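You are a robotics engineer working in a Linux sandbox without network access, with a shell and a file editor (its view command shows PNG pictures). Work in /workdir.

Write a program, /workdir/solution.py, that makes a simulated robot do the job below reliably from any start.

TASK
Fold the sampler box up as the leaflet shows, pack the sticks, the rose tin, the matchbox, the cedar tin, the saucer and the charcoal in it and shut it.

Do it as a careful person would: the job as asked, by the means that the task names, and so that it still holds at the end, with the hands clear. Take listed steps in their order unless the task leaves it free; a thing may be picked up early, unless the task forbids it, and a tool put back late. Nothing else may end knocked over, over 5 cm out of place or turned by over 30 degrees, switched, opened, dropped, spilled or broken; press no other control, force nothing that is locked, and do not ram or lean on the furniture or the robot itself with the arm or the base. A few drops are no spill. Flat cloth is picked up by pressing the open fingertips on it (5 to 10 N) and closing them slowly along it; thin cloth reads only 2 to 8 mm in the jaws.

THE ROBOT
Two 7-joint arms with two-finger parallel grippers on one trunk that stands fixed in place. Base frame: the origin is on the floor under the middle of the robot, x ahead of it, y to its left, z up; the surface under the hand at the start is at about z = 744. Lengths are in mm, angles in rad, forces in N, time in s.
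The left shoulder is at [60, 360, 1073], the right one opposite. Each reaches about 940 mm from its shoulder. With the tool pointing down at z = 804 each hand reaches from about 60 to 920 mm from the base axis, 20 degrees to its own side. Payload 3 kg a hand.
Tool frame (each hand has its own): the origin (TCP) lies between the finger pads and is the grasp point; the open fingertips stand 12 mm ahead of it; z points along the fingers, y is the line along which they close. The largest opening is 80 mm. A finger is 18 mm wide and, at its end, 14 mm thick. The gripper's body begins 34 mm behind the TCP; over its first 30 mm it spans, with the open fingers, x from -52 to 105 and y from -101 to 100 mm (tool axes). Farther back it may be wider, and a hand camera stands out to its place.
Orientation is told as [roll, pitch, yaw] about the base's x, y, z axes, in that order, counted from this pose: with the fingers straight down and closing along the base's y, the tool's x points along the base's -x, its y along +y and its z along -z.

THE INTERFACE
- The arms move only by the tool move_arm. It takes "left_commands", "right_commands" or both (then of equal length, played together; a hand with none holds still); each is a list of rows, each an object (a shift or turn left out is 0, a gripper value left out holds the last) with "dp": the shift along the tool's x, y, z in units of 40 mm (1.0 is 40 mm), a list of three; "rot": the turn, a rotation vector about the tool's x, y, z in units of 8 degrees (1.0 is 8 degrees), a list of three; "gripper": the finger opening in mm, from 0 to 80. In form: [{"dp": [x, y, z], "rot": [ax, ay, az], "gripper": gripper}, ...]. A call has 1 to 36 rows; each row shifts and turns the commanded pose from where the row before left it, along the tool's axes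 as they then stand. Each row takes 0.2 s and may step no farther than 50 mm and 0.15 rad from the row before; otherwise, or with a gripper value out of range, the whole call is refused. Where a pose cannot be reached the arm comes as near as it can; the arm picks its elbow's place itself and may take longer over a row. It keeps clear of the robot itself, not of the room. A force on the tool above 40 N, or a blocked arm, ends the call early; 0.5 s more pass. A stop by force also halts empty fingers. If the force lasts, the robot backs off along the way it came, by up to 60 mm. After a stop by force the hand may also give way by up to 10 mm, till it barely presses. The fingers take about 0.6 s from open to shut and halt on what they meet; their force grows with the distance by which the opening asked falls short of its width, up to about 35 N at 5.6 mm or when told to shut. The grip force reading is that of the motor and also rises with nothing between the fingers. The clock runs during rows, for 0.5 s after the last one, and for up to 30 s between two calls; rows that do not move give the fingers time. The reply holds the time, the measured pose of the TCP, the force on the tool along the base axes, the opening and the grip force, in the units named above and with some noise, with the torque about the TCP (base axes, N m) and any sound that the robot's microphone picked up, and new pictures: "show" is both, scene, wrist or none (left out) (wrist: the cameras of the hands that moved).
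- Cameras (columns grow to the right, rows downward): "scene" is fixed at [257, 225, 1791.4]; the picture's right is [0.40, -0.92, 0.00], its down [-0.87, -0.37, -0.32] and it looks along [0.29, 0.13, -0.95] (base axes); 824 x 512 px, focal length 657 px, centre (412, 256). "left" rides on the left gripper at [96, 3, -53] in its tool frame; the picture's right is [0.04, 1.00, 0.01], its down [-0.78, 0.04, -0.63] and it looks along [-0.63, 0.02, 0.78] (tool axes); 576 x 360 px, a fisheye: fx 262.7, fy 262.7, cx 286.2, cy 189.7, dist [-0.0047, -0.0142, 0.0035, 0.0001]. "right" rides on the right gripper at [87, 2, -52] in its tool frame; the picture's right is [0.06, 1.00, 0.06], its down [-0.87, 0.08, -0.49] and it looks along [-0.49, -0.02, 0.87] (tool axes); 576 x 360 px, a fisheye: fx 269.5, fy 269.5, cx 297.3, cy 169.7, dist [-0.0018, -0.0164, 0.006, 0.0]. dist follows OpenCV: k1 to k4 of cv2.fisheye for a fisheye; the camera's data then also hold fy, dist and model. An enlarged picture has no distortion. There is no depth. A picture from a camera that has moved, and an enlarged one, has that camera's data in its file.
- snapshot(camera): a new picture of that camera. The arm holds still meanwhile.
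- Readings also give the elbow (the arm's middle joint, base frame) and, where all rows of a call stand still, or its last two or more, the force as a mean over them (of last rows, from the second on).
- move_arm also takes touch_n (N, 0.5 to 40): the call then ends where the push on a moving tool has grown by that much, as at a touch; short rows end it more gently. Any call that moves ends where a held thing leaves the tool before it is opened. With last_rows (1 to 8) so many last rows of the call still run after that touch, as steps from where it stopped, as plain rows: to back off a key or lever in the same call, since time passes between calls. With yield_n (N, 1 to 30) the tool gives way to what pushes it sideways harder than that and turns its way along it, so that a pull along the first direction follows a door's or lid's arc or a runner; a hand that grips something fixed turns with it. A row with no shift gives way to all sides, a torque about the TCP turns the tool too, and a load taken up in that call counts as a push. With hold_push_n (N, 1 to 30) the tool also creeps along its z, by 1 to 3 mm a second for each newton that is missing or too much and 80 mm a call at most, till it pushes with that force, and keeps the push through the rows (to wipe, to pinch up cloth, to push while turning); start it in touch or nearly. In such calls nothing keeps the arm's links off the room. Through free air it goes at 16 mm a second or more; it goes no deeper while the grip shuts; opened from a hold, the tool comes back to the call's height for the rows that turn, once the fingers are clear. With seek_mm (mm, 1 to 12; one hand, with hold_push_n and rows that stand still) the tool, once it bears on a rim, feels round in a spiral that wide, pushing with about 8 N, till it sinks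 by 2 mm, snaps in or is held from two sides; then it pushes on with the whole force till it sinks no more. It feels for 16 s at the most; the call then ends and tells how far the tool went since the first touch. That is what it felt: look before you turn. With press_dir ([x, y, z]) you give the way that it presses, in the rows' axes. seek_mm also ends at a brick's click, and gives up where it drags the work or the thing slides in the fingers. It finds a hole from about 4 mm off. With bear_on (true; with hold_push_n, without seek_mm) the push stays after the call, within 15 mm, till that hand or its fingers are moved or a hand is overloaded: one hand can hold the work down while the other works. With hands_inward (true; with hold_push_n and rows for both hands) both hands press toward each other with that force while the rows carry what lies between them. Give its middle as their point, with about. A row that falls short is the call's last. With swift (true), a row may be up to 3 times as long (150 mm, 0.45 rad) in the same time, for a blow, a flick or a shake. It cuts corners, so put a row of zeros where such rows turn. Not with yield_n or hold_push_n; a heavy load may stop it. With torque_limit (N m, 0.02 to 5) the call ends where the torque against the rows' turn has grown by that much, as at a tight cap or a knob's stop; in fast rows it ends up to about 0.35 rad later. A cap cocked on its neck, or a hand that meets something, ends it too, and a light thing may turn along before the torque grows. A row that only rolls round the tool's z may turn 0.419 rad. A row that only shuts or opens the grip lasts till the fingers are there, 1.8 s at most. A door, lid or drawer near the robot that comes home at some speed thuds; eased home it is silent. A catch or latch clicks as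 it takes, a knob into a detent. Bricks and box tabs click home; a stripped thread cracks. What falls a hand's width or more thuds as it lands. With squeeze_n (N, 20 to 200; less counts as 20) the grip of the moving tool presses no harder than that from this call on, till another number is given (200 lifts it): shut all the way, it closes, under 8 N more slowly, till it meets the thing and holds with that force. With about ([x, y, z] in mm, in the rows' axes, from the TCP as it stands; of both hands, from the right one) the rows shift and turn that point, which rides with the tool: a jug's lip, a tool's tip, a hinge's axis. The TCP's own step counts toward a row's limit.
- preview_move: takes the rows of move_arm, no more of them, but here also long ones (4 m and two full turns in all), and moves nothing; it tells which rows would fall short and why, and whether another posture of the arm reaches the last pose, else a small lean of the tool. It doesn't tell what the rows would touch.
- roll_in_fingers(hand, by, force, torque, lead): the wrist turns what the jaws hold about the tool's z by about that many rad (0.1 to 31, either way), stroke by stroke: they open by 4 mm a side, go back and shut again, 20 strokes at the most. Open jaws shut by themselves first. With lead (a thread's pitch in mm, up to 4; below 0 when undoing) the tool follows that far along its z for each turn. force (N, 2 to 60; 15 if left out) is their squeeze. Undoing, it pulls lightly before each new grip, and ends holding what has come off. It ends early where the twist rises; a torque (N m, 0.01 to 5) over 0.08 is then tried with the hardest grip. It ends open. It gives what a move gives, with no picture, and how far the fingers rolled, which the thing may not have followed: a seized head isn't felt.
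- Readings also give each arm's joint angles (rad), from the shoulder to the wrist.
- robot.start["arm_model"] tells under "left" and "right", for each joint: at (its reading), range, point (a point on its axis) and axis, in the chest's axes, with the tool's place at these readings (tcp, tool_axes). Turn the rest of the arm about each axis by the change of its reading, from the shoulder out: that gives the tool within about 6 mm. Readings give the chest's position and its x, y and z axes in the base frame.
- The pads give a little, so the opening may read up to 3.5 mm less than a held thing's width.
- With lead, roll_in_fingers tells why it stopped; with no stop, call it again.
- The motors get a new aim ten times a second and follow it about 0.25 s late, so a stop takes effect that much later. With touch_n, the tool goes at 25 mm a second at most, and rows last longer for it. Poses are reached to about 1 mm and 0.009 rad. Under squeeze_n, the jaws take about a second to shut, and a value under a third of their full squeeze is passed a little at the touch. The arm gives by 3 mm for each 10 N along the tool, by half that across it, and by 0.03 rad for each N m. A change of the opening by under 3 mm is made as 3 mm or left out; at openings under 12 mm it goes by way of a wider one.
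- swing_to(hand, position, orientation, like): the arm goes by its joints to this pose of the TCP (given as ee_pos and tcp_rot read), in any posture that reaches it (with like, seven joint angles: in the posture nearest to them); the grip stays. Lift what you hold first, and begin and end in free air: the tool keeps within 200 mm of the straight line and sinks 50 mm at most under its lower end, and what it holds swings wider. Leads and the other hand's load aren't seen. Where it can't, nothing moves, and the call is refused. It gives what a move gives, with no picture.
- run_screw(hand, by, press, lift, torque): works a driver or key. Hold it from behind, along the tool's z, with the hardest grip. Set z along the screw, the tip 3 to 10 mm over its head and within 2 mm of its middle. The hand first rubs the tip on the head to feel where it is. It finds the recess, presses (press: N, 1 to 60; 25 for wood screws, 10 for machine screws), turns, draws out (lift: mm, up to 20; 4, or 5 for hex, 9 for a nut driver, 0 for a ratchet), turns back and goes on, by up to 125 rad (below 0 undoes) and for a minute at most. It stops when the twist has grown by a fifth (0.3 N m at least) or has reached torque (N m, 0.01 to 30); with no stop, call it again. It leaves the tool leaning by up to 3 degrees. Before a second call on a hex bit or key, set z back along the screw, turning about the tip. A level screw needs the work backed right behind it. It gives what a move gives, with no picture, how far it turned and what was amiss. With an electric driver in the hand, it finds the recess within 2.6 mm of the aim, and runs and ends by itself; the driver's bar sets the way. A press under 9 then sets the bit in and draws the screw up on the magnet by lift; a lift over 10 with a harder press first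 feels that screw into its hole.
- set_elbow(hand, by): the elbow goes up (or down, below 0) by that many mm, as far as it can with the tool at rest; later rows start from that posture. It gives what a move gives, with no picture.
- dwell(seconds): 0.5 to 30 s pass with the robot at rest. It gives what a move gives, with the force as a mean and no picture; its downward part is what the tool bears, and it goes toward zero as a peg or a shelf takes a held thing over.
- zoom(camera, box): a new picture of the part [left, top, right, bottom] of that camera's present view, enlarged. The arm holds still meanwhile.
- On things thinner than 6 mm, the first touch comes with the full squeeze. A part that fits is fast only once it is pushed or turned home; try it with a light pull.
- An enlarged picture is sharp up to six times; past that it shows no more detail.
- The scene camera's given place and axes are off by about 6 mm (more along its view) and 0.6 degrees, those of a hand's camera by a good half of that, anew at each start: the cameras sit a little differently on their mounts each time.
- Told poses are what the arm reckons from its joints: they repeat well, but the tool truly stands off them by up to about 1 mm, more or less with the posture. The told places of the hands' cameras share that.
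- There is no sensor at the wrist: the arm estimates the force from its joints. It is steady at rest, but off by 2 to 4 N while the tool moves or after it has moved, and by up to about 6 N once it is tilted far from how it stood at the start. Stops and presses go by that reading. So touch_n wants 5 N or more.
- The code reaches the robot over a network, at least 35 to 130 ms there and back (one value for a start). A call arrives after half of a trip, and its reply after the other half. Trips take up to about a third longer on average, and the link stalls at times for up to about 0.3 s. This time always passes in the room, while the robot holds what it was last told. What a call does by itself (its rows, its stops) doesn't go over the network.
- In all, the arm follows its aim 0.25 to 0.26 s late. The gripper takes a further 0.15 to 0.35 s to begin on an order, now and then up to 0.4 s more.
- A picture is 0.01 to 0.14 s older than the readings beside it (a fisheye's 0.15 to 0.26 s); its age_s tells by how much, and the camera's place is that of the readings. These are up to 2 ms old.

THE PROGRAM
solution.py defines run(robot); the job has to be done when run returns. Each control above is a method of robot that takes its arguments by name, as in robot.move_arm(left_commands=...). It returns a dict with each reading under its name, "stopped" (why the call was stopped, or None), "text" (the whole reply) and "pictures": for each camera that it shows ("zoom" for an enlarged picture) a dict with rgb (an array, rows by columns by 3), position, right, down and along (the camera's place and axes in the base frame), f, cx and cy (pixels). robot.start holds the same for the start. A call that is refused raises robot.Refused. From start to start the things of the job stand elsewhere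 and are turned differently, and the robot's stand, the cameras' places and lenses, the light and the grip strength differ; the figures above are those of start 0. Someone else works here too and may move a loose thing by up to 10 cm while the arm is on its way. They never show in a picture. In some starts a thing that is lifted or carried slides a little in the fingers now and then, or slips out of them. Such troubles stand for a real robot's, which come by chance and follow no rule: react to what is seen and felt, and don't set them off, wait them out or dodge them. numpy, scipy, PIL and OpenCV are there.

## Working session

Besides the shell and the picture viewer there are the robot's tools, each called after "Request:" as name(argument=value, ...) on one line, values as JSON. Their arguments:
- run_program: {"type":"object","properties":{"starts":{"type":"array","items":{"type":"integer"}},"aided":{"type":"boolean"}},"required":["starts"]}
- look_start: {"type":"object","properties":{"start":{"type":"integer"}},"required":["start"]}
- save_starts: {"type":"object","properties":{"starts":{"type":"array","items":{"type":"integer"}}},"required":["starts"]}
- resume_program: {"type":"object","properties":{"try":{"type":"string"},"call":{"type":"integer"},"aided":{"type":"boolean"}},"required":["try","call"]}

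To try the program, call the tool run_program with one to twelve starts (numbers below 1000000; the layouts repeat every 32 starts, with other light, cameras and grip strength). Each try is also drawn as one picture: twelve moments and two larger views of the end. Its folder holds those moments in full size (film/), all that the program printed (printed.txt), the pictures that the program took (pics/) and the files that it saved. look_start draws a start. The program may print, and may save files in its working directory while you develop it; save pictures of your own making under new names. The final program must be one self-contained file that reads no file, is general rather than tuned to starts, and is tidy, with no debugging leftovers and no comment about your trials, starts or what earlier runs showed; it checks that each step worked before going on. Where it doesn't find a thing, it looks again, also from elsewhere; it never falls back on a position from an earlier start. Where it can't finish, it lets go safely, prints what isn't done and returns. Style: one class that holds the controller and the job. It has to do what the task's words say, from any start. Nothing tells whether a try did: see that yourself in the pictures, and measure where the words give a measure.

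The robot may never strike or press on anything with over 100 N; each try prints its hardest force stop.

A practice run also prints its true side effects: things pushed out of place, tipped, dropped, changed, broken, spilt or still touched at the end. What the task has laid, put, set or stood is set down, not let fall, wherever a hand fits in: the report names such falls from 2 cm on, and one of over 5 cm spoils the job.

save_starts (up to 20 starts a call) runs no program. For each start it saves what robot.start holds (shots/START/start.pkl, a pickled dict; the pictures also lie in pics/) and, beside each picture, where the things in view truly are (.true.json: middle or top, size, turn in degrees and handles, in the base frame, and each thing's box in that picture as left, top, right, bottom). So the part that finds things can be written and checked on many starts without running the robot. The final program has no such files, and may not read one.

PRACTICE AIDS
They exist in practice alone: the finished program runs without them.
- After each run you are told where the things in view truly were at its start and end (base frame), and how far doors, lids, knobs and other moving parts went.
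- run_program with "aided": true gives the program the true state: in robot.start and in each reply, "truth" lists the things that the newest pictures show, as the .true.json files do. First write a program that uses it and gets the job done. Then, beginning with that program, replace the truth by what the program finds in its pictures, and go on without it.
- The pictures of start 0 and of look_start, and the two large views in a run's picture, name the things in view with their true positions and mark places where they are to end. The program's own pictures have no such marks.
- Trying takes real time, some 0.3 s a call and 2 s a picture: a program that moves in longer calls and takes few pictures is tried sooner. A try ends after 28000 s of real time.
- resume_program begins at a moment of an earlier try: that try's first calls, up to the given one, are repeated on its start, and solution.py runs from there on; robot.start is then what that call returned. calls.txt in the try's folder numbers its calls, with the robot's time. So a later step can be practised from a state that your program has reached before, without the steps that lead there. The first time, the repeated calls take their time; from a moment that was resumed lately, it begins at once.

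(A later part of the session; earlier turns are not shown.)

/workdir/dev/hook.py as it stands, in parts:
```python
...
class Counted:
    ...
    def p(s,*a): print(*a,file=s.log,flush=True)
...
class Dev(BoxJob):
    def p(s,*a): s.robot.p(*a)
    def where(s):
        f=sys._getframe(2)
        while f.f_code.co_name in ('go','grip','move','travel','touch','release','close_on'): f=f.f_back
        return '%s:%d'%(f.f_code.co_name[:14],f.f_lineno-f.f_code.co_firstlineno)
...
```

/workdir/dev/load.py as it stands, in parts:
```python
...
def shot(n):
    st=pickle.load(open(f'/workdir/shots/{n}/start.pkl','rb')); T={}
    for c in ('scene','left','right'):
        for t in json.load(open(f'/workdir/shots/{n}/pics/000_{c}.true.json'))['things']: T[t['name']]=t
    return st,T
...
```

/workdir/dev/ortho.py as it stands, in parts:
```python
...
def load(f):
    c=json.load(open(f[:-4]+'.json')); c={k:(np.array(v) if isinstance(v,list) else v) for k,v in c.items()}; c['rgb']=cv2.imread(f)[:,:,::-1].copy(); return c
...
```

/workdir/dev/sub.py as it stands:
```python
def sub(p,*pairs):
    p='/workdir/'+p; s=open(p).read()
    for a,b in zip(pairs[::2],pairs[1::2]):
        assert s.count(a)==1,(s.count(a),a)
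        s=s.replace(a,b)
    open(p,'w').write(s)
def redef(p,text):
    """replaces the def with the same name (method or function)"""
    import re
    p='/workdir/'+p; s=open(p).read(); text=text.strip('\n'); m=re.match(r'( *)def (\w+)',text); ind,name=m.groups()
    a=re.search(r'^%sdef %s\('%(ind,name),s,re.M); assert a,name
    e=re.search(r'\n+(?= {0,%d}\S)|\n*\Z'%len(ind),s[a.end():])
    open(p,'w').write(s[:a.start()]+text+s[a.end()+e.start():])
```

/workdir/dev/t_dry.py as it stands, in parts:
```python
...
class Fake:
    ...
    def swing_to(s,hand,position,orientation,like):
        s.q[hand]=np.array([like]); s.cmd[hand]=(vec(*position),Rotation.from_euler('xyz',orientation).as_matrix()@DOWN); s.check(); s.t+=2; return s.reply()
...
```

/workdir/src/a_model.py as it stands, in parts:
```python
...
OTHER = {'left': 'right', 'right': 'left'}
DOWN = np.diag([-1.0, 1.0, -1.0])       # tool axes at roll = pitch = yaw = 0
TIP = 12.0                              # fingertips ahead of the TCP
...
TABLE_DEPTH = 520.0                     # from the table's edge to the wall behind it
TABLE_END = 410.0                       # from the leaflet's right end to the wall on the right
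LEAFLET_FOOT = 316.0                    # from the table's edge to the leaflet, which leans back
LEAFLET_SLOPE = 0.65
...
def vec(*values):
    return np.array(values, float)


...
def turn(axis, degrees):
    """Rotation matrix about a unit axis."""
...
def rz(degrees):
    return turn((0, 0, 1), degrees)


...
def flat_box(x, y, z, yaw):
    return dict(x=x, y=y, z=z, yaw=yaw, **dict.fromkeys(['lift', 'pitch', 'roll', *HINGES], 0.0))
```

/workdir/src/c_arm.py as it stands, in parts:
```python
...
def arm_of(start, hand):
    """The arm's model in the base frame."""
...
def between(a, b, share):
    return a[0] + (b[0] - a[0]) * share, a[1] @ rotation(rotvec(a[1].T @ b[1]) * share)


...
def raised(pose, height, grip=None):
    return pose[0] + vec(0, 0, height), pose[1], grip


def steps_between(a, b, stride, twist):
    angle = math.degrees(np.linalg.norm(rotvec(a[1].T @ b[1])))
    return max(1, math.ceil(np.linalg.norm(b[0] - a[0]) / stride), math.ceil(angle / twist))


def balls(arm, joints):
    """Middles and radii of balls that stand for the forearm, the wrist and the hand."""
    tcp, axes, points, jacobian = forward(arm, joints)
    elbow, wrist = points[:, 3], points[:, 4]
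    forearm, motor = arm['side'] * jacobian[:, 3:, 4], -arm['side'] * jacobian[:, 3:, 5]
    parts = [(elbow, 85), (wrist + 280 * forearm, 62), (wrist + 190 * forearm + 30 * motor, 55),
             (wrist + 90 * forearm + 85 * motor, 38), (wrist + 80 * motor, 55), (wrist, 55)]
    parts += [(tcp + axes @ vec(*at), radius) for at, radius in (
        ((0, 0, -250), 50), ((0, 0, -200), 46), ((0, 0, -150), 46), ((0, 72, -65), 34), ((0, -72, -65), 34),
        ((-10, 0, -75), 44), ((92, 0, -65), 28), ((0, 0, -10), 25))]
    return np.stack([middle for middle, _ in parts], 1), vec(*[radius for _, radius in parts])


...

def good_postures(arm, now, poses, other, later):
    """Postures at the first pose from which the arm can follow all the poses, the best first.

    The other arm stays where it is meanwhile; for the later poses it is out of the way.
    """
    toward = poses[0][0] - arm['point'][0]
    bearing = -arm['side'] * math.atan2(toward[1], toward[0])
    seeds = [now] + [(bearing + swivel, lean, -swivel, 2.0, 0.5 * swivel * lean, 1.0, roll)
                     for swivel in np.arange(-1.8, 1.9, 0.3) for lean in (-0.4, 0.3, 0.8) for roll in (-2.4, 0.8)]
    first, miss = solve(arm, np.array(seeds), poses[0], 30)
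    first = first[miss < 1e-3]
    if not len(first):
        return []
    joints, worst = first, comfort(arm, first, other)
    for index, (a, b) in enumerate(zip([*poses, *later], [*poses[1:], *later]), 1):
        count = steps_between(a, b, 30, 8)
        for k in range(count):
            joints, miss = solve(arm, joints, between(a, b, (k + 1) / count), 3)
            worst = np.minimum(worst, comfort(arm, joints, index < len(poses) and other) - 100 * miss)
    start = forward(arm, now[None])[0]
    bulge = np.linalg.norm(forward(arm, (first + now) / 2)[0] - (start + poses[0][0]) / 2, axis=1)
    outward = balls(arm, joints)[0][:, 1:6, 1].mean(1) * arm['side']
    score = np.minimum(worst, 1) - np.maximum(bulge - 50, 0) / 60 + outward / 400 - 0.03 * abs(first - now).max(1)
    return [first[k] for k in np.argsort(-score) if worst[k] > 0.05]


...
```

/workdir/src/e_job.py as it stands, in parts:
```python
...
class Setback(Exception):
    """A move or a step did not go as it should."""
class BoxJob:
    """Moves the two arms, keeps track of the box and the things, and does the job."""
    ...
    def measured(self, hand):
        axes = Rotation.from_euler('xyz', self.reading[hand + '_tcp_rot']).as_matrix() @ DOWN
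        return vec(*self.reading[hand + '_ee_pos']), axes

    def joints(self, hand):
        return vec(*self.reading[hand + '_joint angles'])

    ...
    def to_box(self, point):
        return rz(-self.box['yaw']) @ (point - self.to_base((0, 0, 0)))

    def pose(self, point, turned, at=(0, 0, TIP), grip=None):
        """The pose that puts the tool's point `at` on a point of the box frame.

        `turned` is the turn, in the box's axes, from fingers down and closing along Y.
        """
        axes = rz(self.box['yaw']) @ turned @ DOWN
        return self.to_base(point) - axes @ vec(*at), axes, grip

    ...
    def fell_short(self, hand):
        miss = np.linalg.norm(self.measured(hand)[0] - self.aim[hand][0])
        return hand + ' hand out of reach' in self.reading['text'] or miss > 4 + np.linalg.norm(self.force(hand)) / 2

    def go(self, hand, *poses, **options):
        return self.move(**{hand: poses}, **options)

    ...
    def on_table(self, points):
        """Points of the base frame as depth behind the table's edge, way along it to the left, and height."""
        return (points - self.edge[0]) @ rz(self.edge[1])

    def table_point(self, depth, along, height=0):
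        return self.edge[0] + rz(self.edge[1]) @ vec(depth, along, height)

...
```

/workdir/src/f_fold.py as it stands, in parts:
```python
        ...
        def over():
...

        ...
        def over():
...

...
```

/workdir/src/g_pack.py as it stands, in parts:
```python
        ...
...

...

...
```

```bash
        while spare_reach(self.arms['right'], (self.table_point(depth + 30, self.station - 60, 50), DOWN)) < 20 and depth > 50:
            depth -= 5
        x, y, _ = self.table_point(depth, self.station)
        return dict(x=x, y=y, yaw=self.edge[1])
''')
sub(F,'''        self.travel('left', holder(70), holder(-4))
''','''        if self.box['near side'] > 55:
            return
        self.draw_to_edge()
        self.travel('left', holder(70), holder(-4))
''','''        self.go('right', *over, stride=6, hold=1)
        self.look(*HANDS, expect={'near side': 128})
''','''        self.require('near side', 45)
        self.go('right', *over(), stride=6, hold=1)
        self.look(*HANDS, expect={'near side': 128})
        self.require('near side', 112)
''','''        arc = [lifter(-79.2''','''        def over():
            return [lifter(-86.5 - 40 * cos(a) + 2.5 * sin(a), 1.5 + 38 * sin(a) + 2.5 * cos(a)) for a in (88, 105, 118, 130)]

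        arc = [lifter(-79.2''','''        over = [lifter(-86.5 - 40 * cos(a) + 2.5 * sin(a), 1.5 + 38 * sin(a) + 2.5 * cos(a)) for a in (88, 105, 118, 130)]
        if self.box['near side'] > 55:
            return
        self.draw_to_edge()
''','','''        arc = [lifter(-79.2''','''        if self.box['near side'] > 55:
            return
        self.draw_to_edge()
        arc = [lifter(-79.2''','arc[-1], over[-1], self.near_hold(66))','arc[-1], over()[-1], self.near_hold(66))',
'''        self.grip('right', 0)
        self.go('left', holder(30), self.pose((60, 200, 110), rx(-15) @ rz(-90)))
        self.box.update(self.squared(95))
        self.go('right', self.near_hold(70, rise=1), self.near_hold(70), stride=8, twist=2, hold=1)
        self.look(*HANDS, expect={'near side': 70})
''','''        self.close_on('right', 'near side', CARD)
        self.go('left', holder(30), self.pose((60, 200, 130), rx(-15) @ rz(-90)))
''')
redef(F,'''
    def raise_far_side(self):
        """Tilts the far side off the table, hooks it up, creases it and takes it in the left hand."""
        def hook(x, z, lean):
            return self.pose((x, 50, z), ry(lean) @ rx(-8) @ rz(-90), (0, 40, TIP), 80)

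        def over():
            return [hook(86.5 + 40 * cos(a) - 2.5 * sin(a), 1.5 + 40 * sin(a) + 2.5 * cos(a), 10) for a in (105, 118, 130)]

        if self.box['far side'] > 55:
            return
        self.pinch('right', 'near side', CARD, self.near_hold(self.box['near side']), self.near_hold(76))
        self.box.update(self.squared(95))
        self.go('right', self.near_hold(70, rise=1), self.near_hold(70), stride=8, twist=2, hold=1)
        self.look(*HANDS, expect={'near side': 70})
        self.travel('left', hook(143, 70, 16), hook(143, 3, 16), hook(114, 16, -9), over()[-1], self.far_hold())
        self.go('right', self.near_hold(66, 6, 4), hold=2)
        x, _, z = self.tilted_point('far side', (135.5, 50, 0), pitch=6, lift=22)
        if z < 17:
            raise Setback('the blank slid in the fingers')
        self.go('left', hook(x + 7, 16, 16), stride=15)
        self.go('left', hook(x + 7, 3, 16), hook(x - 7, 3, 16), stride=4)
        self.move([hook(126, 3, 8), hook(124, 3, 0), hook(120, 10, -5), hook(114, 16, -9)],
                  [self.near_hold(72, 3, 2)] + [self.near_hold(76)] * 3, stride=8)
        self.move([hook(102, 26, 0), hook(86, 32, 10)], [self.near_hold(73), self.near_hold(70)], stride=8, hold=1)
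        self.look(*HANDS, expect={'far side': 84})
        self.require('far side', 55)
        self.go('left', *over(), stride=6, hold=1)
        self.look(*HANDS, expect={'far side': 128})
        self.require('far side', 112)
        self.go('left', self.far_hold(85), stride=15)
        self.close_on('left', 'far side', CARD)
        self.release('right')
        self.go('right', backed(self.aim['right'], 40), self.pose((-60, -130, 110), rz(90)))

    def tilted_point(self, panel, point, **guess):
        """Where a point of the blank is, in the box frame, while the right hand tilts it."""
        slack = dict(x=8, y=8, yaw=4, lift=10, pitch=4, roll=4)
        box = fit_box([self.view(hand) for hand in HANDS], dict(self.box, **guess), slack, self.errors)[0]
        position, axes = panel_frames(box)[panel]
        return self.to_box(position + axes @ point)

    def hold_far_side(self):
        self.pinch('left', 'far side', CARD, self.far_hold(self.box['far side']), self.far_hold())
        self.box.update(self.squared(self.roomy_depth('right', (-100, -122), 120)))
        self.go('left', self.far_hold(), self.far_hold(rise=-2), stride=8, twist=3, hold=1)
        self.look(*HANDS, expect={'near side': 62, 'far side': 90})
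''')
sub(F,'def near_hold(self, angle, pitch=0, rise=0, radius=40, grip=None)','def near_hold(self, angle, pitch=0, rise=0)',
'''vec(-86.5 - radius * cos(angle), -20, 1.5 + radius * sin(angle))''','''vec(-86.5 - 40 * cos(angle), -20, 1.5 + 40 * sin(angle))''',
'''ry(angle - 90) @ rz(90), (0, 0, 0), grip)''','''ry(angle - 90) @ rz(90), (0, 0, 0))''',
'def far_hold(self, angle=90, pitch=0, rise=0, grip=None)','def far_hold(self, angle=90, pitch=0, rise=0)','rx(-12) @ rz(-90), (0, 0, 0), grip)','rx(-12) @ rz(-90), (0, 0, 0))',
'def front_hold(self, pitch=0, rise=0, grip=None)','def front_hold(self, pitch=0, rise=0)',''' + vec(0, 0, rise),
                         rx(pitch) @ rz(180), grip=grip)''',''' + vec(0, 0, rise), rx(pitch) @ rz(180))''',
'''        self.sweep_ear('right', -1, [(136''','''        self.hold_far_side()
        self.sweep_ear('right', -1, [(136''',
''''far front ear': 82})
''',''''far front ear': 82})
        self.require('near front ear', 42)
        self.require('far front ear', 70)
''','''expect={'front wall': 85, 'wall top': 6, 'inner wall': 5, 'near front ear': 86, 'far front ear': 89})
''','''expect={'front wall': 80, 'wall top': 16, 'inner wall': 6, 'near front ear': 86, 'far front ear': 89})
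        self.require('front wall', 55)
''','''        self.grip('left', 30)
''','''        self.require('front wall', 78)
        self.release('left')
''')
redef(F,'''
    def lock_front_wall(self):
        """Squeezes the doubled wall together and presses it down, so that its tabs click into their slots.

        The tabs scrape over the floor, which takes several squeezes.
        """
        def astride(z, y=-83, grip=None):
            return self.pose((0, y, z), rz(180), grip=grip)

        def squeeze():
            for _ in range(8):
                if self.grip('right', 0, hold=0) < 10.5:
                    return
                self.grip('right', self.opening('right') + 8, hold=0)
            raise Setback('the inner wall does not go down')

        for _ in range(3):
            self.go('right', astride(18, -81), stride=3)
            squeeze()
            self.look(*HANDS, expect={'wall top': 73, 'inner wall': 107})
            self.grip('right', 15, hold=0)
            self.go('right', astride(12), stride=3)
            squeeze()
            self.touch('right', astride(-6), 31, 0.8)
            clicked = 'click' in self.reading['text']
            self.grip('right', 13, hold=0)
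            self.touch('right', astride(-8), 28, 0.8)
            clicked = clicked or 'click' in self.reading['text']
            self.go('right', astride(14), astride(14, grip=30), stride=3, hold=2)
            self.look(*HANDS, expect={'wall top': 88, 'inner wall': 92})
            if self.box['wall top'] + self.box['inner wall'] > (168 if clicked else 175):
                self.box.update({'wall top': 90, 'inner wall': 90, 'near front ear': 90, 'far front ear': 90})
                self.go('right', astride(80))
                self.station += self.toward_middle(90)
                return
        raise Setback('the tabs do not take')
''')
redef(F,'''
    def fold_back_ears(self):
        for name, sign, depth in (('near back ear', -1, self.roomy_depth('left', (-116, 123), 175)), ('far back ear', 1, 95)):
            if self.box[name] < 76:
                self.shift_tray(depth)
                self.sweep_ear('left', sign, EAR_STROKE)
                self.look('left', expect={name: 85})
                self.require(name, 76)
''')
redef(F,'''
    def shift_tray(self, depth):
        """Slides the tray to its place of work, this far behind the table's edge, and holds it down there."""
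        now, hold = dict(self.box), self.front_hold()
        goal = self.squared(depth)
        self.box.update(goal)
        there = self.front_hold(), self.front_hold(10)
        self.box = now
        self.pinch('right', 'front wall', 3 * CARD, hold, *there)
        self.go('right', hold, stride=3)
        self.box.update(goal)
        self.go('right', self.front_hold(), stride=10, twist=2)
        self.go('right', self.front_hold(rise=-5), stride=3, hold=1)
        self.look(*HANDS)
''')
sub(F,'''        self.travel('left', lifter(365, 120),''','''        self.shift_tray(95)
        self.travel('left', lifter(365, 120),''',''''lid': 14})
''',''''lid': 14})
        self.require('back wall', 70)
''',''''back wall': 2, 'lid': 3})
''',''''back wall': 2, 'lid': 3})
        self.require(name, 84 if right_over else 40)
''','''        self.stand_up('far wing', True)''','''        self.shift_tray(95)
        self.stand_up('far wing', True)''','''        self.look('left')
        self.stand_up('near''','''        self.stand_up('near''','''        self.stand_up('flap', False)
''','''        self.shift_tray(self.roomy_depth('left', (0, 280), 150))
        self.stand_up('flap', False)
        self.go('right', self.front_hold(), stride=3)
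        self.release('right')
        self.go('right', self.front_hold(rise=90), hold=1)
        self.look(*HANDS)
''')
EOF
cat > src/g_pack.py <<'EOF'

    # ----- Packing ----------------------------------------------------------------------------

    def may_stand(self, points):
        depth, along, _ = np.moveaxis(self.on_table(points), -1, 0)
        return ((depth > 0) & (depth < TABLE_DEPTH - 10) & (along > self.leaflet - TABLE_END) & (along < self.station + 350)
                & ((depth < LEAFLET_FOOT - 10) | (along < self.leaflet - 10)))

    def thing_camera(self, hand):
        camera, = self.cameras([self.view(hand)])
        return dict(camera, likeness=likeness(camera, camera['blockers'] + box_solids(self.box)))

    def spot_things(self, names):
        """Looks over the table, from one place after another, till it has seen these things."""
        middle = (self.leaflet - TABLE_END + self.station - 150) / 2
        self.park('left')
        for name in names:
            self.things.pop(name, None)
        for depth, along, yaw in ((260, 0, 0), (130, 30, 90), (300, 0, 150), (130, 200, 90)):
            point = self.table_point(depth, middle + along, 290)
            self.travel('right', self.within_reach('right', (point, rz(self.edge[1] + yaw) @ DOWN, None)))
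            self.grip('right', 80, hold=1)
            camera = self.thing_camera('right')
            for name in set(names) - set(self.things):
                score, thing = find_thing([camera], name, self.table_point(260, middle + 100), 400, self.may_stand)
                if score > 0.45:
                    self.things[name] = fit_thing(camera, thing)[1]
            if set(names) <= set(self.things):
                return
        raise Setback('not seen: ' + ', '.join(name for name in names if name not in self.things))

    def obstacles(self, but):
        walls = [vec(-1, 0, 0, -TABLE_DEPTH)[None], vec(0, 1, 0, self.leaflet - TABLE_END)[None],
                 vec((-0.84, 0, 0.84 * LEAFLET_SLOPE, -0.84 * LEAFLET_FOOT), (0, -1, 0, -self.leaflet), (0, 0, 1, 270))]
        return ([placed(wall + vec(0, 0, 0, 6), self.edge[0], rz(self.edge[1])) for wall in walls] + box_solids(self.box)
                + [thing_solid(thing) for name, thing in self.things.items() if name != but])

    def grasp(self, thing, twist, lean):
        """The pose that holds the thing; `twist` is the hand's yaw against the thing's."""
        return (thing['foot'] + vec(0, 0, 6 + TIP * cos(lean) + 4 * abs(sin(lean))),
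                rz(thing['yaw'] + twist) @ ry(lean) @ DOWN, None)

    def room_for(self, pose, opening, obstacles):
        """The hand's least gap to anything, where a gap at its body counts for half."""
        body = pose[0] + BODY_POINTS @ pose[1].T
        return min(least_gap(finger_points(pose, opening), obstacles), least_gap(body, obstacles) / 2,
                   (body[:, 2].min() - self.box['z']) / 2 - 2)

    def grasps(self, thing, upright):
        """Ways to take the thing, the best first: hand, twist, lean, the width between the pads and the opening."""
        obstacles, found = self.obstacles(thing['name']), []
        for hand in HANDS:
            toward = thing['foot'] - self.arms[hand]['point'][0]
            natural = math.degrees(math.atan2(toward[1], toward[0])) - 70 * self.arms[hand]['side']
            for twist in range(0, 360, 15 if is_round(thing) else 180 if upright else 90):
                width = thing['size'][twist % 180 != 90]
                leans = [0] if upright else sorted(range(-44, 45, 4), key=abs)
                leans = [lean for lean in leans if spare_reach(self.arms[hand], self.grasp(thing, twist, lean)) > 12]
                for lean in leans[:5]:
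                    for play in (24, 8):
                        room = self.room_for(self.grasp(thing, twist, lean), width + play, obstacles)
                        score = (2 * min(room, 6) + play / 4 - abs(lean) / 2 - (width - thing['size'][1]) / 2
                                 - abs(wrap(thing['yaw'] + twist - natural)) / 40 - 14 * (hand == 'left'))
                        if room > 0 and width + play <= 80:
                            found.append((score, hand, twist, lean, width, width + play))
        return [way[1:] for way in sorted(found, reverse=True)]

    def free_places(self, thing, limit):
        """Places on the table for the thing, clear of the others and to the right of `limit`, the best first."""
        points = lattice(range(50, 290, 15), np.arange(limit - 15, self.leaflet - TABLE_END + 60, -15), (0,))
        feet = self.edge[0] + points @ rz(self.edge[1]).T
        found = []
        for yaw in (thing['yaw'], thing['yaw'] + wrap(self.edge[1] - thing['yaw'], 180)):
            corners = outline_of(dict(thing, yaw=yaw))
            rim = np.concatenate([corners + share * (np.roll(corners, 1, 0) - corners) for share in (0, 0.25, 0.5, 0.75)])
            rim = feet[:, None] + np.c_[rim, np.zeros(len(rim))]
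            depth, along, _ = np.moveaxis(self.on_table(rim), -1, 0)
            gap = np.min([np.full(len(feet), 40)] + [gap_to(other, rim).min(1) for name, other in self.things.items()
                                                     if name != thing['name']], 0)
            score = 8 * gap - np.linalg.norm(feet - thing['foot'], axis=1) / 2 + points[:, 1] - abs(points[:, 0] - 150)
            found += [(score[k], dict(thing, foot=feet[k], yaw=yaw))
                      for k in np.flatnonzero((along.max(1) < limit) & (depth.min(1) > 25) & (gap > 12))]
        return [place for _, place in sorted(found, key=lambda entry: -entry[0])]

    def carry_path(self, start, goal, thing, place):
        """Low over the other things, and higher only where a wall of the box is to be crossed."""
        path = []
        count = steps_between(start, goal, 25, 20)
        for share in np.linspace(0, 1, count + 1):
            x, y, _ = self.to_box(between(start, goal, share)[0])
            walled = self.box['near side'] > 20 and max(abs(x), -y) < 130 + thing['size'][0] / 2
            foot = thing['foot'][2] + share * (place['foot'][2] - thing['foot'][2])
            path.append(raised(between(start, goal, share), self.box['z'] + (64 if walled else 34) - foot))
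        return path

    def reach_for(self, thing, places, upright):
        """Brings a hand above the thing, such that it can take it to one of the places."""
        obstacles, tried = self.obstacles(thing['name']), 0
        for hand, twist, lean, width, opening in self.grasps(thing, upright):
            start, options = self.grasp(thing, twist, lean), []
            for place in places:
                if upright and is_round(thing):
                    place = dict(place, yaw=place['yaw'] - twist)
                goal = self.grasp(place, twist, lean)
                roomy = np.linalg.norm((backed(goal, WRIST_BACK)[0] - self.arms[hand]['point'][0])[:2]) > 300
                if roomy and spare_reach(self.arms[hand], goal if upright else self.grasp(place, 0, 0)) > (10 if upright else 25):
                    if upright or self.room_for(goal, width + 8, obstacles) > 2:
                        options.append((place, goal))
                if len(options) == 2:
                    break
            for place, goal in sorted(options, key=lambda option: abs(wrap(option[0]['yaw'] - thing['yaw']))):
                path = [backed(start, 90), start, *self.carry_path(start, goal, thing, place), goal]
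                tried += 1
                if tried < 30 and good_postures(self.arms[hand], self.joints(hand), path, None, ()):
                    self.park(OTHER[hand])
                    self.travel(hand, *path, height=110)
                    self.go(hand, backed(start, 90, opening), hold=1)
                    return hand, twist, lean, width, place
        return None

    def carry(self, name, places_for, upright):
        """Takes a thing to the best of places_for(thing) and sets it down; False if no hand can."""
        for _ in range(4):
            seen = self.things[name]
            plan = self.reach_for(seen, places_for(seen), upright)
            if not plan:
                return False
            hand, twist, lean, width, place = plan
            thing = self.look_at(hand, seen)
            if np.linalg.norm(thing['foot'] - seen['foot']) < 8 and abs(thing['yaw'] - seen['yaw']) < 8:
                break
        else:
            raise Setback(f'the {name} is not where it was seen')
        start = self.grasp(thing, twist, lean)
        self.go(hand, raised(start, 24), stride=25)
        if self.touch(hand, start):
            raise Setback(f'a finger met something beside the {name}')
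        self.close_on(hand, name, width, squeeze=20)
        path = self.carry_path(start, self.grasp(place, twist, lean), thing, place)
        self.go(hand, path[0], stride=15, hold=1)
        self.go(hand, *[raised(pose, -self.offset_in_hand(hand, thing, start)[2]) for pose in path[:1]] + path[1:], stride=25, hold=1)
        self.things[name] = dict(place, foot=place['foot'].copy())
        goal = self.grasp(place, twist, lean)
        goal = goal[0] - self.offset_in_hand(hand, place, goal), goal[1], None
        self.go(hand, raised(goal, 26), stride=15)
        landed = self.touch(hand, raised(goal, 3), 7) or self.touch(hand, raised(goal, -8), 6, 1.2)
        if not landed or self.measured(hand)[0][2] > goal[0][2] + 6:
            raise Setback(f'the {name} does not come down in its place')
        self.release(hand, 6)
        self.go(hand, raised(self.aim[hand], 25), stride=10)
        self.go(hand, raised(self.aim[hand], 70), hold=1)
        return True

    def look_at(self, hand, seen):
        """Measures a thing anew, from the hand above it."""
        name, camera = seen['name'], self.thing_camera(hand)
        score, thing = find_thing([camera], name, seen['foot'], 130, self.may_stand)
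        if score < 0.3:
            raise Setback(f'the {name} is gone from its place')
        thing = fit_thing(camera, thing)[1]
        thing['yaw'] = seen['yaw'] + (0 if is_round(thing) else wrap(thing['yaw'] - seen['yaw'], 180))
        self.things[name] = thing
        return thing

    def offset_in_hand(self, hand, thing, grasp):
        """How far the held thing is from where this grasp of it would have it."""
        position, axes = self.measured(hand)
        if self.opening(hand) < thing['size'][1] - 6:
            raise Setback(f'the {thing["name"]} slipped out of the fingers')
        held = dict(thing, foot=thing['foot'] + position - grasp[0])
        camera, = self.cameras([self.view(hand)])
        found = fit_thing(camera, held, np.array([np.cross(axes[:, 1], (0, 0, 1)), (0, 0, 1)]), 10, 0)[1]
        return found['foot'] - held['foot']

    def clear_space(self):
        """Sets aside the things that lie where the blank or a finger has to go."""
        limit = min(self.station - 228, *[self.on_table(self.to_base(corner))[1] - 15
                                          for x, y in ((82, -193), (135, -140)) for corner in ((x, y, 0), (-x, y, 0))])
        self.spot_things(list(THINGS))
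        for name in THINGS:
            thing = self.things[name]
            depth, along = ((thing['foot'][:2] + outline_of(thing) - self.edge[0][:2]) @ rz(self.edge[1])[:2, :2]).T
            if (along > limit)[depth < 270].any() and not self.carry(name, lambda thing: self.free_places(thing, limit - 8), False):
                raise Setback(f'the {name} is in the way and no hand can move it')
        self.review()

    def pack(self, name):
        def in_box(thing):
            x, y, yaw = THINGS[name][2]
            return [dict(thing, foot=self.to_base((x, y, CARD)), yaw=self.box['yaw'] + yaw + half) for half in (0, 180)]

        if not self.carry(name, in_box, True):
            nearer = self.carry(name, lambda thing: self.free_places(thing, self.station - 170), False)
            if not nearer or not self.carry(name, in_box, True):
                raise Setback(f'no hand can bring the {name} into the box')
        self.packed.append(name)

    def pack_things(self):
        loose = [name for name in THINGS if name not in self.packed]
        self.spot_things(loose)
        for name in loose:
            self.pack(name)
            self.look(min(HANDS, key=lambda hand: np.linalg.norm(self.to_box(self.aim[hand][0]))))

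    # ----- Shutting ---------------------------------------------------------------------------

    def shut_lid(self):
        """Brings the lid over with the left hand; the right one holds the box, then tucks the flap in."""
        def on_lid(wall, lid, along, out):
            return (0, 86.5 + 49 * cos(wall) + along * cos(lid) + out * sin(lid),
                    1.5 + 49 * sin(wall) + along * sin(lid) - out * cos(lid))

        def under_flap(wall, lid, lean, opening, along=176, thick=14):
            return self.pose(on_lid(wall, lid, along, -15), rx(-lean), (0, -opening / 2 - thick, TIP), opening)

        def behind_lid(wall, lid, along, lean, opening=80):
            return self.pose(on_lid(wall, lid, along, 1.5), rx(-lean), (0, opening / 2, TIP), opening)

        def astride(lid, back, along=70):
            point = on_lid(90, lid, along, 0)
            return self.pose(point, rx(-math.degrees(math.acos((back - point[1]) / 80))), (0, -40, TIP))

        def helper(y, z, corner=-9):
            return self.pose((0, y, z), rx(42) @ rz(90), (corner, 0, TIP), 60)

        def tucker(lid, flap, out):
            _, y, z = on_lid(90, lid, 163.8, 0)
            return helper(y + 20 * cos(lid + flap) + out * sin(lid + flap), z + 20 * sin(lid + flap) - out * cos(lid + flap))

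        wall, lid = self.box['back wall'], self.box['back wall'] + self.box['lid']
        rising = [under_flap(8, 14, 30, 14), under_flap(20, 30, 35, 14), under_flap(36, 50, 35, 25), under_flap(52, 70, 35, 40),
                  under_flap(68, 90, 38, 50, thick=11), under_flap(82, 110, 40, 60, thick=5)]
        over = [behind_lid(89, 125, 122, 42, 64), behind_lid(90, 140, 122, 42), behind_lid(90, 140, 60, 41), behind_lid(90, 140, 5, 40)]
        self.park('left')
        self.travel('right', helper(-84, 90, 9), helper(-84, 47, 9), helper(-140, 90), tucker(159, 107, 0), helper(-200, 150))
        self.go('right', helper(-84, 90, 9), helper(-84, 56, 9), stride=15)
        self.go('right', helper(-84, 47, 9), stride=2, hold=1)
        self.travel('left', under_flap(wall, lid, 25, 14, 205), *rising, *over, astride(185, 92))
        self.go('left', under_flap(wall, lid, 25, 14, 205), stride=20)
        self.go('left', under_flap(wall, lid, 25, 14), stride=8)
        self.go('left', *rising, stride=30)
        self.go('left', *over, stride=15)
        self.go('left', astride(141, 93, 72), stride=8, hold=1)
        self.look(*HANDS, expect={'back wall': 88, 'lid': 55})
        self.go('right', helper(-86, 54, 9), stride=2)
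        self.go('right', helper(-110, 60, 9), helper(-140, 90))
        self.go('left', astride(150, 90, 72), astride(159, 87, 71), stride=8)
        self.go('right', helper(-125, 120), tucker(159, 56, 20), hold=1)
        self.look(*HANDS, expect={'back wall': 88, 'lid': 72, 'flap': 56})
        self.go('right', tucker(159, 56, 2), tucker(159, 80, 0), tucker(159, 107, -3), stride=5, hold=1)
        self.move([astride(lid, 87) for lid in (163, 167, 173)],
                  [tucker(163, 107, -3), tucker(167, 107, -3), tucker(167, 95, -3)], stride=2)
        self.go('right', helper(-120, 80), helper(-200, 150))
        self.go('left', astride(176, 90), astride(185, 92), stride=2, hold=1)
        self.go('left', astride(172, 96), stride=3)
        self.go('left', self.pose((0, 130, 120), rx(-25), (0, 40, TIP)), stride=10, hold=1)
        self.look(*HANDS, expect={'back wall': 88, 'lid': 94, 'flap': 85})
        if self.box['back wall'] + self.box['lid'] < 177:
            raise Setback('the lid does not stay shut')
        for hand in HANDS:
            self.park(hand)
EOF
cat > src/h_main.py <<'EOF'

    # ----- The whole job ----------------------------------------------------------------------

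    def let_go(self):
        """Sets down what the hands hold and lifts them clear."""
        for hand in sorted(HANDS, key=lambda hand: bool(self.holds[hand])):
            if self.holds[hand]:
                height = self.aim[hand][0][2] - self.holds[hand][1]
                if height > 1 and self.opening(hand) > 1.2:
                    self.touch(hand, raised(self.aim[hand], -height), 7, 2)
                self.release(hand, 6 if self.carries(hand) else 40)
            self.go(hand, backed(self.aim[hand], 45), stride=8)

    def attempt(self, step):
        """Does a step; after a setback it lets go, looks at the box afresh and tries again."""
        for tries_left in range(4, -1, -1):
            try:
                return step()
            except Setback as setback:
                print(f'{step.__name__.replace("_", " ")}: {setback}')
                if not tries_left:
                    raise
                self.let_go()
                self.review()

    def steps(self):
        return [self.survey, self.clear_space, self.raise_near_side, self.raise_far_side, self.fold_front_ears,
                self.roll_front_wall, self.lock_front_wall, self.fold_back_ears, self.raise_back_wall,
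                self.lay_lid_flat, self.fold_far_wing, self.fold_near_wing, self.fold_flap, self.pack_things, self.shut_lid]


def run(robot):
    job = BoxJob(robot)
    for step in job.steps():
        job.attempt(step)
EOF
python3 - <<'EOF'
import sys; sys.path.insert(0,'/workdir/dev'); from sub import *
sub('src/g_pack.py','''        self.go(hand, *[raised(pose, -self.offset_in_hand(hand, thing, start)[2]) for pose in path[:1]] + path[1:], stride=25, hold=1)
''','''        sag = -self.offset_in_hand(hand, thing, start)[2]
        self.go(hand, *[raised(pose, max(sag, 0)) for pose in path], stride=26, hold=1)
''')
sub('dev/hook.py','''            step()
''','''            job.attempt(step)
''','''    def survey(s):''','''    def terr(s,t):
        T=s.robot.truth.get(t['name'])
        if not T or t['name'] not in s.robot.seen: return t['name'][:3]+'?'
        return t['name'][:3]+f1(rz(-s.box['yaw'])@(vec(*T['centre'])-t['foot']-(0,0,t['size'][2]/2)))+('' if is_round(t) else 'y%.0f'%wrap(T['yaw']-t['yaw'],180))+(' TILT%d'%T['tilt'] if T['tilt'] else '')
    def keep(s,kind,**k):
        V=s.robot.__dict__.get('views',[])
        if V: pickle.dump(dict(view={a:x for a,x in s.cameras(V[-1:])[0].items() if a not in ('materials','brightness')},box=s.box,truth={a:s.robot.truth[a] for a in s.robot.seen},**k),open('%s%03d.pkl'%(kind,s.robot.n),'wb'))
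        s.robot.views=[]; s.robot.seen=set()
    def spot_things(s,names):
        try: super().spot_things(names)
        finally: s.p('  S #%d'%s.robot.n,*[s.terr(s.things[n]) for n in names if n in s.things]); s.keep('spot')
    def look_at(s,h,seen):
        s.robot.seen=set(); t=seen
        try: t=super().look_at(h,seen); return t
        finally: s.p('  A #%d'%s.robot.n,h[0],s.terr(t),'mv%.0f'%np.linalg.norm(t['foot']-seen['foot'])); s.keep('at',seen=seen,thing=t)
    def offset_in_hand(s,h,t,g):
        s.robot.seen=set(); o=super().offset_in_hand(h,t,g); held=dict(t,foot=t['foot']+s.measured(h)[0]-g[0])
        s.p('  H #%d'%s.robot.n,f1(rz(-s.box['yaw'])@o),s.terr(dict(held,foot=held['foot']+o)),'w%.1f'%s.opening(h)); s.keep('held',thing=held,pose=s.measured(h)); return o
    def let_go(s):
        e=sys.exc_info()[1]; s.p('!! SETBACK',str(e)[:150],[(f.name,f.lineno) for f in traceback.extract_tb(e.__traceback__)[1:4]] if e else '')
        s.peek('setback',*HANDS,'scene'); s.fails=getattr(s,'fails',0)+1
        if s.fails>MAXFAIL: raise RuntimeError('dev stop')
        super().let_go()
    def pack(s,n):
        super().pack(n); s.robot.seen=set(); s.view(min(HANDS,key=lambda h:np.linalg.norm(s.to_box(s.aim[h][0])))); s.p('  P #%d'%s.robot.n,*[s.terr(s.things[k]) for k in (s.packed if len(s.packed)==6 else [n])]); s.keep('packed',things=s.things)
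    def survey(s):''','STATE=None; STOP=None','STATE=None; STOP=None; MAXFAIL=3',"'edge %.0f skew %.1f camL %s camR %s'%(s.from_edge(),s.box['yaw']-s.edge[1],f1(s.errors['left']),f1(s.errors['right']))","'edge %.0f skew %.1f leaf %.0f'%(s.from_edge(),s.box['yaw']-s.edge[1],s.leaflet)+('(%s)'%f0(s.on_table(vec(*s.robot.truth['box leaflet']['centre']))[:2]-(0,210)) if 'box leaflet' in s.robot.truth else '')","('go','grip','move','travel')","('go','grip','move','travel','touch','release','close_on')",
"""            if abs(s.box[n])>2.5 or (t and abs(t)>2.5): o.append""","""            shown=s.robot.__dict__.setdefault('shown',{}); old=shown.get(n,(0,0)); cur=(s.box[n],old[1] if t is None else t)
            if max(abs(cur[0]-old[0]),abs(cur[1]-old[1]))>2.5: shown[n]=cur; o.append""")
sub('dev/t_dry.py','''class Dry(BoxJob):
''','''class Dry(BoxJob):
    def spot_things(s,names):
        s.park('left'); mid=(s.leaflet-TABLE_END+s.station-150)/2; s.travel('right',s.within_reach('right',(s.table_point(260,mid,290),rz(s.edge[1])@DOWN,None)))
    def look_at(s,h,seen): s.notes.append(h[0].upper()*(h=='left')+seen['name'][:2]); return seen
    def offset_in_hand(s,*a): return np.zeros(3)
    def tilted_point(s,*a,**k): return 135.5,50,25
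    def close_on(s,h,name,*a,**k): s.grip(h,0); s.holds[h]=name,0
    def touch(s,h,pose,force=8,stride=4): s.go(h,pose,stride=stride); return stride<2
    def require(s,*a): pass
''','''o=[]
    for h,y''','''o=[]; j.notes=[]
    j.things={k:dict(name=k,size=THINGS[k][0],yaw=T[k]['yaw'],foot=vec(*T[k]['centre'][:2],j.box['z'])) for k in THINGS}; j.edge[0][2]=j.box['z']
    j.leaflet=f.leaf=find_leaflet([mkview(st['pictures'][c],c,j.box) for c in HANDS],j.edge); j.station=j.on_table(j.to_base((0,0,0)))[1]; j.station+=j.toward_middle(50)
    for h,y''','(Y>-260)','(Y>s.leaf-4)',"+' '.join(o+","+' '.join([','.join(j.notes)]+o+","""    if not r:
""","""    if not r and a[0] is not None:
""")
EOF
cd dev; time OMP_NUM_THREADS=1 python3 -u t_dry.py 2>&1 | cut -c1-250
```

```text
   no IK, spare [611, 611, 541, 404, 486]
0 283s ro,sa FAIL fold_near_wing the left arm has no posture for the next move [1369, 1341] back_ears:liml-4 back_wall:liml-8
1 504s ch,st,ro,ma,ce,ce,sa,ch shut_lid:clear-9
2 510s ce,st,ro,ma,ce,sa,ch,ch ck_things:leafr-10 shut_lid:clear-9 shut_lid:liml-9
   lim,sv,clear,ey,ez,miss [0.017, 0.09, 408.458, -160.854, 138.337, -0.0] at 0 of 14 [ 1.9  1.  -1.1  2.6  1.5  0.8 -2.2] [541, 540, 510, 526, 505, 482, 460, 437, 414, 404]
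3 383s st,ro,ma,ce FAIL pack_things the right arm has no posture for the next move [1581, 1572] near_side:platr-6 ck_things:limr-8 ck_things:leafr-21
4 544s sa,ch,st,ro,ro,ma,ce,ce,sa,ch
   lim,sv,clear,ey,ez,miss [0.546, 0.116, 26.484, 167.738, 209.51, -0.0] at 24 of 33 [ 1.   0.6 -0.5  2.1  1.2  0.5 -0.3] [353, 339, 344, 351, 350, 337, 317, 288, 262, 243, 265, 279, 248]
5 484s ce,st,ro,ro,ma,ma,ce,sa,ch FAIL shut_lid the left arm has no posture for the next move [1617, 895]
   lim,sv,clear,ey,ez,miss [0.522, 0.144, 17.169, 364.983, 167.371, -0.0] at 24 of 33 [-0.2  0.6  0.7  2.4 -0.3  0.2  0.5] [324, 314, 323, 330, 340, 343, 340, 328, 313, 300, 313, 320, 298]
6 432s st,ro,ma,ce,sa,ch FAIL shut_lid the left arm has no posture for the next move [1617, 895]
7 547s st,sa,ch,st,ro,ma,ma,ce,sa,ch
   lim,sv,clear,ey,ez,miss [0.508, 0.108, 22.046, 176.896, 226.076, -0.0] at 24 of 33 [ 1.   0.6 -0.4  2.2  1.3  0.5 -0.4] [363, 349, 356, 364, 369, 363, 350, 326, 304, 287, 305, 316, 288]
8 466s ro,ce,st,ro,ma,ce,sa,ch FAIL shut_lid the left arm has no posture for the next move [1617, 895]
   lim,sv,clear,ey,ez,miss [0.592, 0.129, 18.429, 63.798, 136.904, -0.0] at 24 of 33 [ 1.8  1.  -1.2  2.3  1.7  1.1 -0.6] [339, 329, 338, 345, 354, 355, 350, 335, 319, 305, 320, 328, 304]
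9 449s ma,st,ro,ma,ce,sa,ch FAIL shut_lid the left arm has no posture for the next move [1617, 895] ear_space:jumpr-2
10 365s st,ro,ma,ce FAIL pack_things no hand can bring the saucer into the box [1581, 1574] ck_things:limr-1 ck_things:leafr-27
11 353s st,ce,st FAIL pack_things no hand can bring the rose tin into the box [1581, 1574]
12 420s ro,st,ro,ma,ce,sa FAIL pack_things no hand can bring the charcoal into the box [1581, 1574] near_side:clear-5
   lim,sv,clear,ey,ez,miss [0.288, 0.115, 19.655, 396.667, 169.268, -0.0] at 24 of 33 [-0.4  0.6  0.7  2.6 -0.5  0.   0.7] [403, 390, 400, 410, 420, 422, 416, 398, 379, 362, 379, 387, 361]
13 433s st,ro,ma,ce,sa,ch FAIL shut_lid the left arm has no posture for the next move [1617, 895] ck_things:leafr-3
14 504s ch,st,ro,ma,ce,ce,sa,ch shut_lid:clear-6
   lim,sv,clear,ey,ez,miss [0.42, 0.101, 20.143, 187.086, 237.603, -0.0] at 24 of 33 [ 1.   0.5 -0.4  2.3  1.3  0.5 -0.5] [387, 373, 380, 389, 393, 387, 372, 348, 324, 306, 326, 338, 308]
15 466s sa,ch,st,ro,ma,ce,sa,ch FAIL shut_lid the left arm has no posture for the next move [1617, 895]
16 355s ch,st,ro FAIL pack_things no hand can bring the matchbox into the box [1581, 1574]
17 493s st,st,ro,ma,ce,sa,ch ck_things:leafr-12 shut_lid:clear-1
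   no IK, spare [567, 567, 505, 351, 441]
18 264s ma FAIL fold_near_wing the left arm has no posture for the next move [1369, 1341] back_wall:liml-4 _lid_flat:liml-2 _far_wing:liml-1
   lim,sv,clear,ey,ez,miss [0.564, 0.122, 16.332, 153.614, 217.815, -0.0] at 24 of 33 [ 1.2  0.6 -0.4  2.1  1.2  0.5 -0.4] [347, 333, 340, 348, 351, 344, 330, 305, 283, 266, 285, 296, 267]
19 452s ma,st,ro,ma,ce,sa,ch FAIL shut_lid the left arm has no posture for the next move [1617, 895] ck_things:leafr-5
   lim,sv,clear,ey,ez,miss [0.506, 0.124, 26.356, 65.015, 136.642, -0.0] at 24 of 33 [ 1.7  1.  -1.2  2.3  1.7  1.1 -0.5] [371, 360, 368, 376, 383, 381, 372, 354, 334, 319, 336, 346, 319]
20 468s ma,ce,st,ro,ma,ce,sa,ch FAIL shut_lid the left arm has no posture for the next move [1617, 895]
   no IK, spare [565, 565, 505, 361, 446]
   lim,sv,clear,ey,ez,miss [0.691, 0.175, 19.76, 392.614, 126.521, -0.0] at 24 of 33 [-0.3  0.8  0.8  2.1 -0.5  0.4  0.6] [229, 221, 229, 236, 246, 251, 251, 244, 234, 224, 234, 238, 222]
21 449s st,ro,ma,ce,sa,ch,ch FAIL shut_lid the left arm has no posture for the next move [1617, 895] ck_things:leafr-6
22 266s Lch FAIL fold_near_wing the left arm has no posture for the next move [1369, 1341]
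23 510s ma,st,ro,ma,ce,ce,sa,ch shut_lid:clear-11
   lim,sv,clear,ey,ez,miss [0.429, 0.116, 21.31, 64.921, 137.807, -0.0] at 24 of 33 [ 1.8  1.  -1.2  2.4  1.8  1.1 -0.6] [394, 380, 389, 398, 407, 407, 398, 378, 358, 341, 358, 367, 340]
24 490s ma,sa,st,ro,ma,ce,sa,ch,ch FAIL shut_lid the left arm has no posture for the next move [1617, 895] near_side:leafr-5
   lim,sv,clear,ey,ez,miss [0.254, 0.113, 18.331, 398.638, 192.927, -0.0] at 24 of 33 [-0.4  0.5  0.7  2.6 -0.2  0.   0.5] [396, 384, 396, 405, 419, 427, 427, 416, 400, 386, 400, 405, 382]
25 433s st,ro,ma,ce,sa,ch FAIL shut_lid the left arm has no posture for the next move [1617, 895] near_wing:liml-8 ck_things:leafr-6
   lim,sv,clear,ey,ez,miss [0.361, 0.084, 15.572, 77.431, 163.721, -0.0] at 24 of 33 [ 1.8  0.9 -1.2  2.4  1.7  1.  -0.6] [410, 398, 408, 417, 427, 427, 420, 402, 382, 365, 383, 392, 364]
26 468s ce,ch,st,ro,ma,ce,sa,ch FAIL shut_lid the left arm has no posture for the next move [1617, 895] near_wing:liml-5 ck_things:limr-3
   lim,sv,clear,ey,ez,miss [0.622, 0.16, 16.919, 389.587, 159.13, -0.0] at 24 of 33 [-0.3  0.7  0.8  2.3 -0.4  0.3  0.5] [285, 277, 287, 294, 305, 311, 313, 306, 296, 286, 296, 300, 283]
27 448s ro,st,ro,ma,ce,sa,ch FAIL shut_lid the left arm has no posture for the next move [1617, 895] ck_things:leafr-43
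28 486s sa,st,ro,ma,ce,sa,ch FAIL shut_lid the left hand fell short [1634, 841] shut_lid:clear-7 shut_lid:liml-10
29 488s ma,st,ro,ma,ce,sa,ch
30 337s st,ro FAIL pack_things no hand can bring the matchbox into the box [1581, 1574]
   lim,sv,clear,ey,ez,miss [0.399, 0.097, 26.926, 187.303, 228.512, -0.0] at 24 of 33 [ 1.   0.6 -0.4  2.2  1.3  0.4 -0.5] [396, 378, 386, 395, 400, 392, 374, 346, 320, 301, 321, 333, 302]
31 447s st,ro,ma,ce,ce,sa,ch FAIL shut_lid the left arm has no posture for the next move [1617, 895]
real	1m17.501s
user	2m29.484s
sys	0m0.369s
```

```bash
cd /workdir
python3 - <<'EOF'
import sys; sys.path.insert(0,'/workdir/dev'); from sub import *
redef('src/e_job.py','''
    def travel(self, hand, *poses, beside=None, height=140):
        """Brings the hand above the first pose, in a posture from which it can follow them all.

        `beside` is a pose that the other hand is to take meanwhile.
        """
        lifted = raised(self.aim[hand], max(self.box['z'] + height - self.aim[hand][0][2], 0))
        if np.linalg.norm(self.in_open(lifted)[0] - self.aim[hand][0]) > 5:
            self.go(hand, lifted, self.in_open(lifted))
        route = self.route(poses, height)
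        other = balls(self.arms[OTHER[hand]], self.joints(OTHER[hand])[None], beside)
        for posture in good_postures(self.arms[hand], self.joints(hand), route, other)[:12]:
            try:
                self.reading = self.robot.swing_to(
                    hand=hand, position=route[0][0].tolist(), like=posture.tolist(),
                    orientation=Rotation.from_matrix(route[0][1] @ DOWN).as_euler('xyz').tolist())
            except self.robot.Refused:
                continue
            self.aim[hand] = route[0][:2]
            if self.reading['stopped'] or self.fell_short(hand):
                self.aim[hand] = self.measured(hand)
                raise Setback(f'the {hand} arm was stopped on its way')
            if np.linalg.norm(route[1][0] - route[0][0]) > 1:
                self.go(hand, route[1])
            return
        raise Setback(f'the {hand} arm has no posture for the next move')

    def route(self, poses, height):
        above = raised(poses[0], max(self.box['z'] + height - poses[0][0][2], 0))
        return [self.in_open(above), above, *poses]

    def in_open(self, pose):
        """The nearest pose at that height where the hand may turn without meeting the leaflet or a wall."""
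        if self.leaflet is None:
            return raised(pose, 0)
        depth, along, height = self.on_table(pose[0])
        depth = min(depth, LEAFLET_FOOT - 115 + LEAFLET_SLOPE * height, TABLE_DEPTH - 140)
        return self.table_point(depth, max(along, self.leaflet - TABLE_END + 140), height), pose[1], None
''')
sub('src/c_arm.py','def balls(arm, joints):','def balls(arm, joints, also=None):','''the forearm, the wrist and the hand."""''','''the forearm, the wrist and the hand, the last `also` at another pose."""''',
'''    parts += [(tcp + axes @ vec(*at), radius) for at, radius in (
''','''    hands = [(tcp, axes)] + ([(also[0][None], also[1][None])] if also else [])
    parts += [(tcp + axes @ vec(*at), radius) for tcp, axes in hands for at, radius in (
''','def good_postures(arm, now, poses, other, later):','def good_postures(arm, now, poses, other=None):',''' the best first.

    The other arm stays where it is meanwhile; for the later poses it is out of the way.
    """''',''' the best first."""''','''    for index, (a, b) in enumerate(zip([*poses, *later], [*poses[1:], *later]), 1):''','''    for a, b in zip(poses, poses[1:]):''','index < len(poses) and other','other')
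redef('src/g_pack.py','''
    def carry_path(self, start, goal, thing, place):
        """Low over the other things, and higher only where a wall of the box is to be crossed."""
        ends = [raised(pose, self.box['z'] + 34 - where['foot'][2]) for pose, where in ((start, thing), (goal, place))]
        corners = [ends[0], *map(self.in_open, ends), ends[1]]
        path = [ends[0]]
        for a, b in zip(corners, corners[1:]):
            count = steps_between(a, b, 24, 7.5) * (not np.allclose(a[0], b[0]) or not np.allclose(a[1], b[1]))
            path += [between(a, b, (k + 1) / count) for k in range(count)]

        def walled(pose):
            x, y, _ = self.to_box(pose[0])
            return self.box['near side'] > 20 and max(abs(x), -y) < 135 + thing['size'][0] / 2

        return [raised(pose, 30 * walled(pose)) for pose in path]
''')
sub('src/g_pack.py','self.joints(hand), path, None, ())','self.joints(hand), self.route(path, 110))',"tucker(159, 107, 0), helper(-200, 150))","tucker(159, 107, 0), beside=over[1])")
sub('dev/t_dry.py','if not r and a[0] is not None','if not r and a and len(sys.argv)>1')
EOF
cat > /tmp/m.py <<'EOF'
import sys; sys.path.insert(0,'/workdir/dev')
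from load import *
st,T=shot(0); A=arm_of(st,'left'); j=BoxJob.__new__(BoxJob)
def ok(x,y,yaw,pre):
    j.box=flat_box(x,y,735,yaw); hinge=vec(-82.2,228,0); o=vec(-1,0,0)
    def fork(out,z,lean,opening=80,finger=-1,Y=-90):
        sign=round(o@rz(Y)[:,1]); return j.pose(hinge+out*o+vec(0,0,z),turn(np.cross((0,0,1),o),lean)@rz(Y),(0,finger*sign*opening/2,TIP),opening)
    return len(good_postures(A,A['at'],[fork(*pre),fork(-24,60,18),fork(-24,35,18),fork(-52,35,18),fork(-55,3,-25,36),fork(-25,0,3,36,1),fork(8,35,0,36,1),fork(-40,100,-10,36,1)]))
for yaw in (-15,10,35,60):
  print('yaw',yaw,'x=380..560')
  for y in (300,240,180,120,60,0): print(y,[ok(x,y,yaw,(-50,100,0)) for x in range(380,561,30)])
EOF
OMP_NUM_THREADS=1 python3 /tmp/m.py; cd dev; python3 -c "
from load import *
ED=pickle.load(open('edges.pkl','rb'))
for n in range(32):
    st,T=shot(n); b=vec(*T['sampler box']['centre']); R=rz(ED[n][1]); d=(b-ED[n][0])@R[:,0]-7; p=b+R[:,0]*(95-d)
    if p[0]<450: print(n,p[:2].round(),round(ED[n][1]),end='; ')"
```

```text
yaw -15 x=380..560
300 [15, 22, 25, 36, 48, 70, 71]
240 [12, 13, 20, 28, 35, 56, 74]
180 [11, 10, 16, 20, 28, 45, 56]
120 [10, 10, 12, 22, 26, 36, 48]
60 [9, 10, 12, 21, 28, 33, 41]
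0 [10, 11, 17, 27, 29, 31, 42]
yaw 10 x=380..560
300 [0, 1, 10, 10, 11, 20, 24]
240 [0, 0, 0, 8, 10, 13, 18]
180 [0, 0, 0, 5, 10, 10, 17]
120 [0, 0, 0, 3, 8, 9, 19]
60 [0, 0, 1, 8, 8, 16, 23]
0 [0, 2, 7, 7, 12, 23, 42]
yaw 35 x=380..560
300 [0, 0, 0, 0, 0, 2, 8]
240 [0, 0, 0, 0, 0, 0, 9]
180 [0, 0, 0, 0, 0, 2, 6]
120 [0, 0, 0, 0, 0, 8, 9]
60 [0, 0, 0, 2, 11, 10, 15]
0 [0, 1, 4, 11, 12, 29, 56]
yaw 60 x=380..560
300 [0, 0, 0, 0, 0, 0, 0]
240 [0, 0, 0, 0, 0, 0, 9]
180 [0, 0, 0, 0, 0, 6, 11]
120 [0, 0, 0, 0, 6, 10, 13]
60 [0, 0, 0, 4, 8, 16, 41]
0 [0, 2, 5, 15, 31, 60, 69]
0 [434. 371.] 35; 3 [377.  22.] -8; 10 [417. -35.] -10; 18 [406.  96.] 11; 25 [391.  84.] 2; 26 [390.  40.] 2; 30 [427.  66.] -8; 
```

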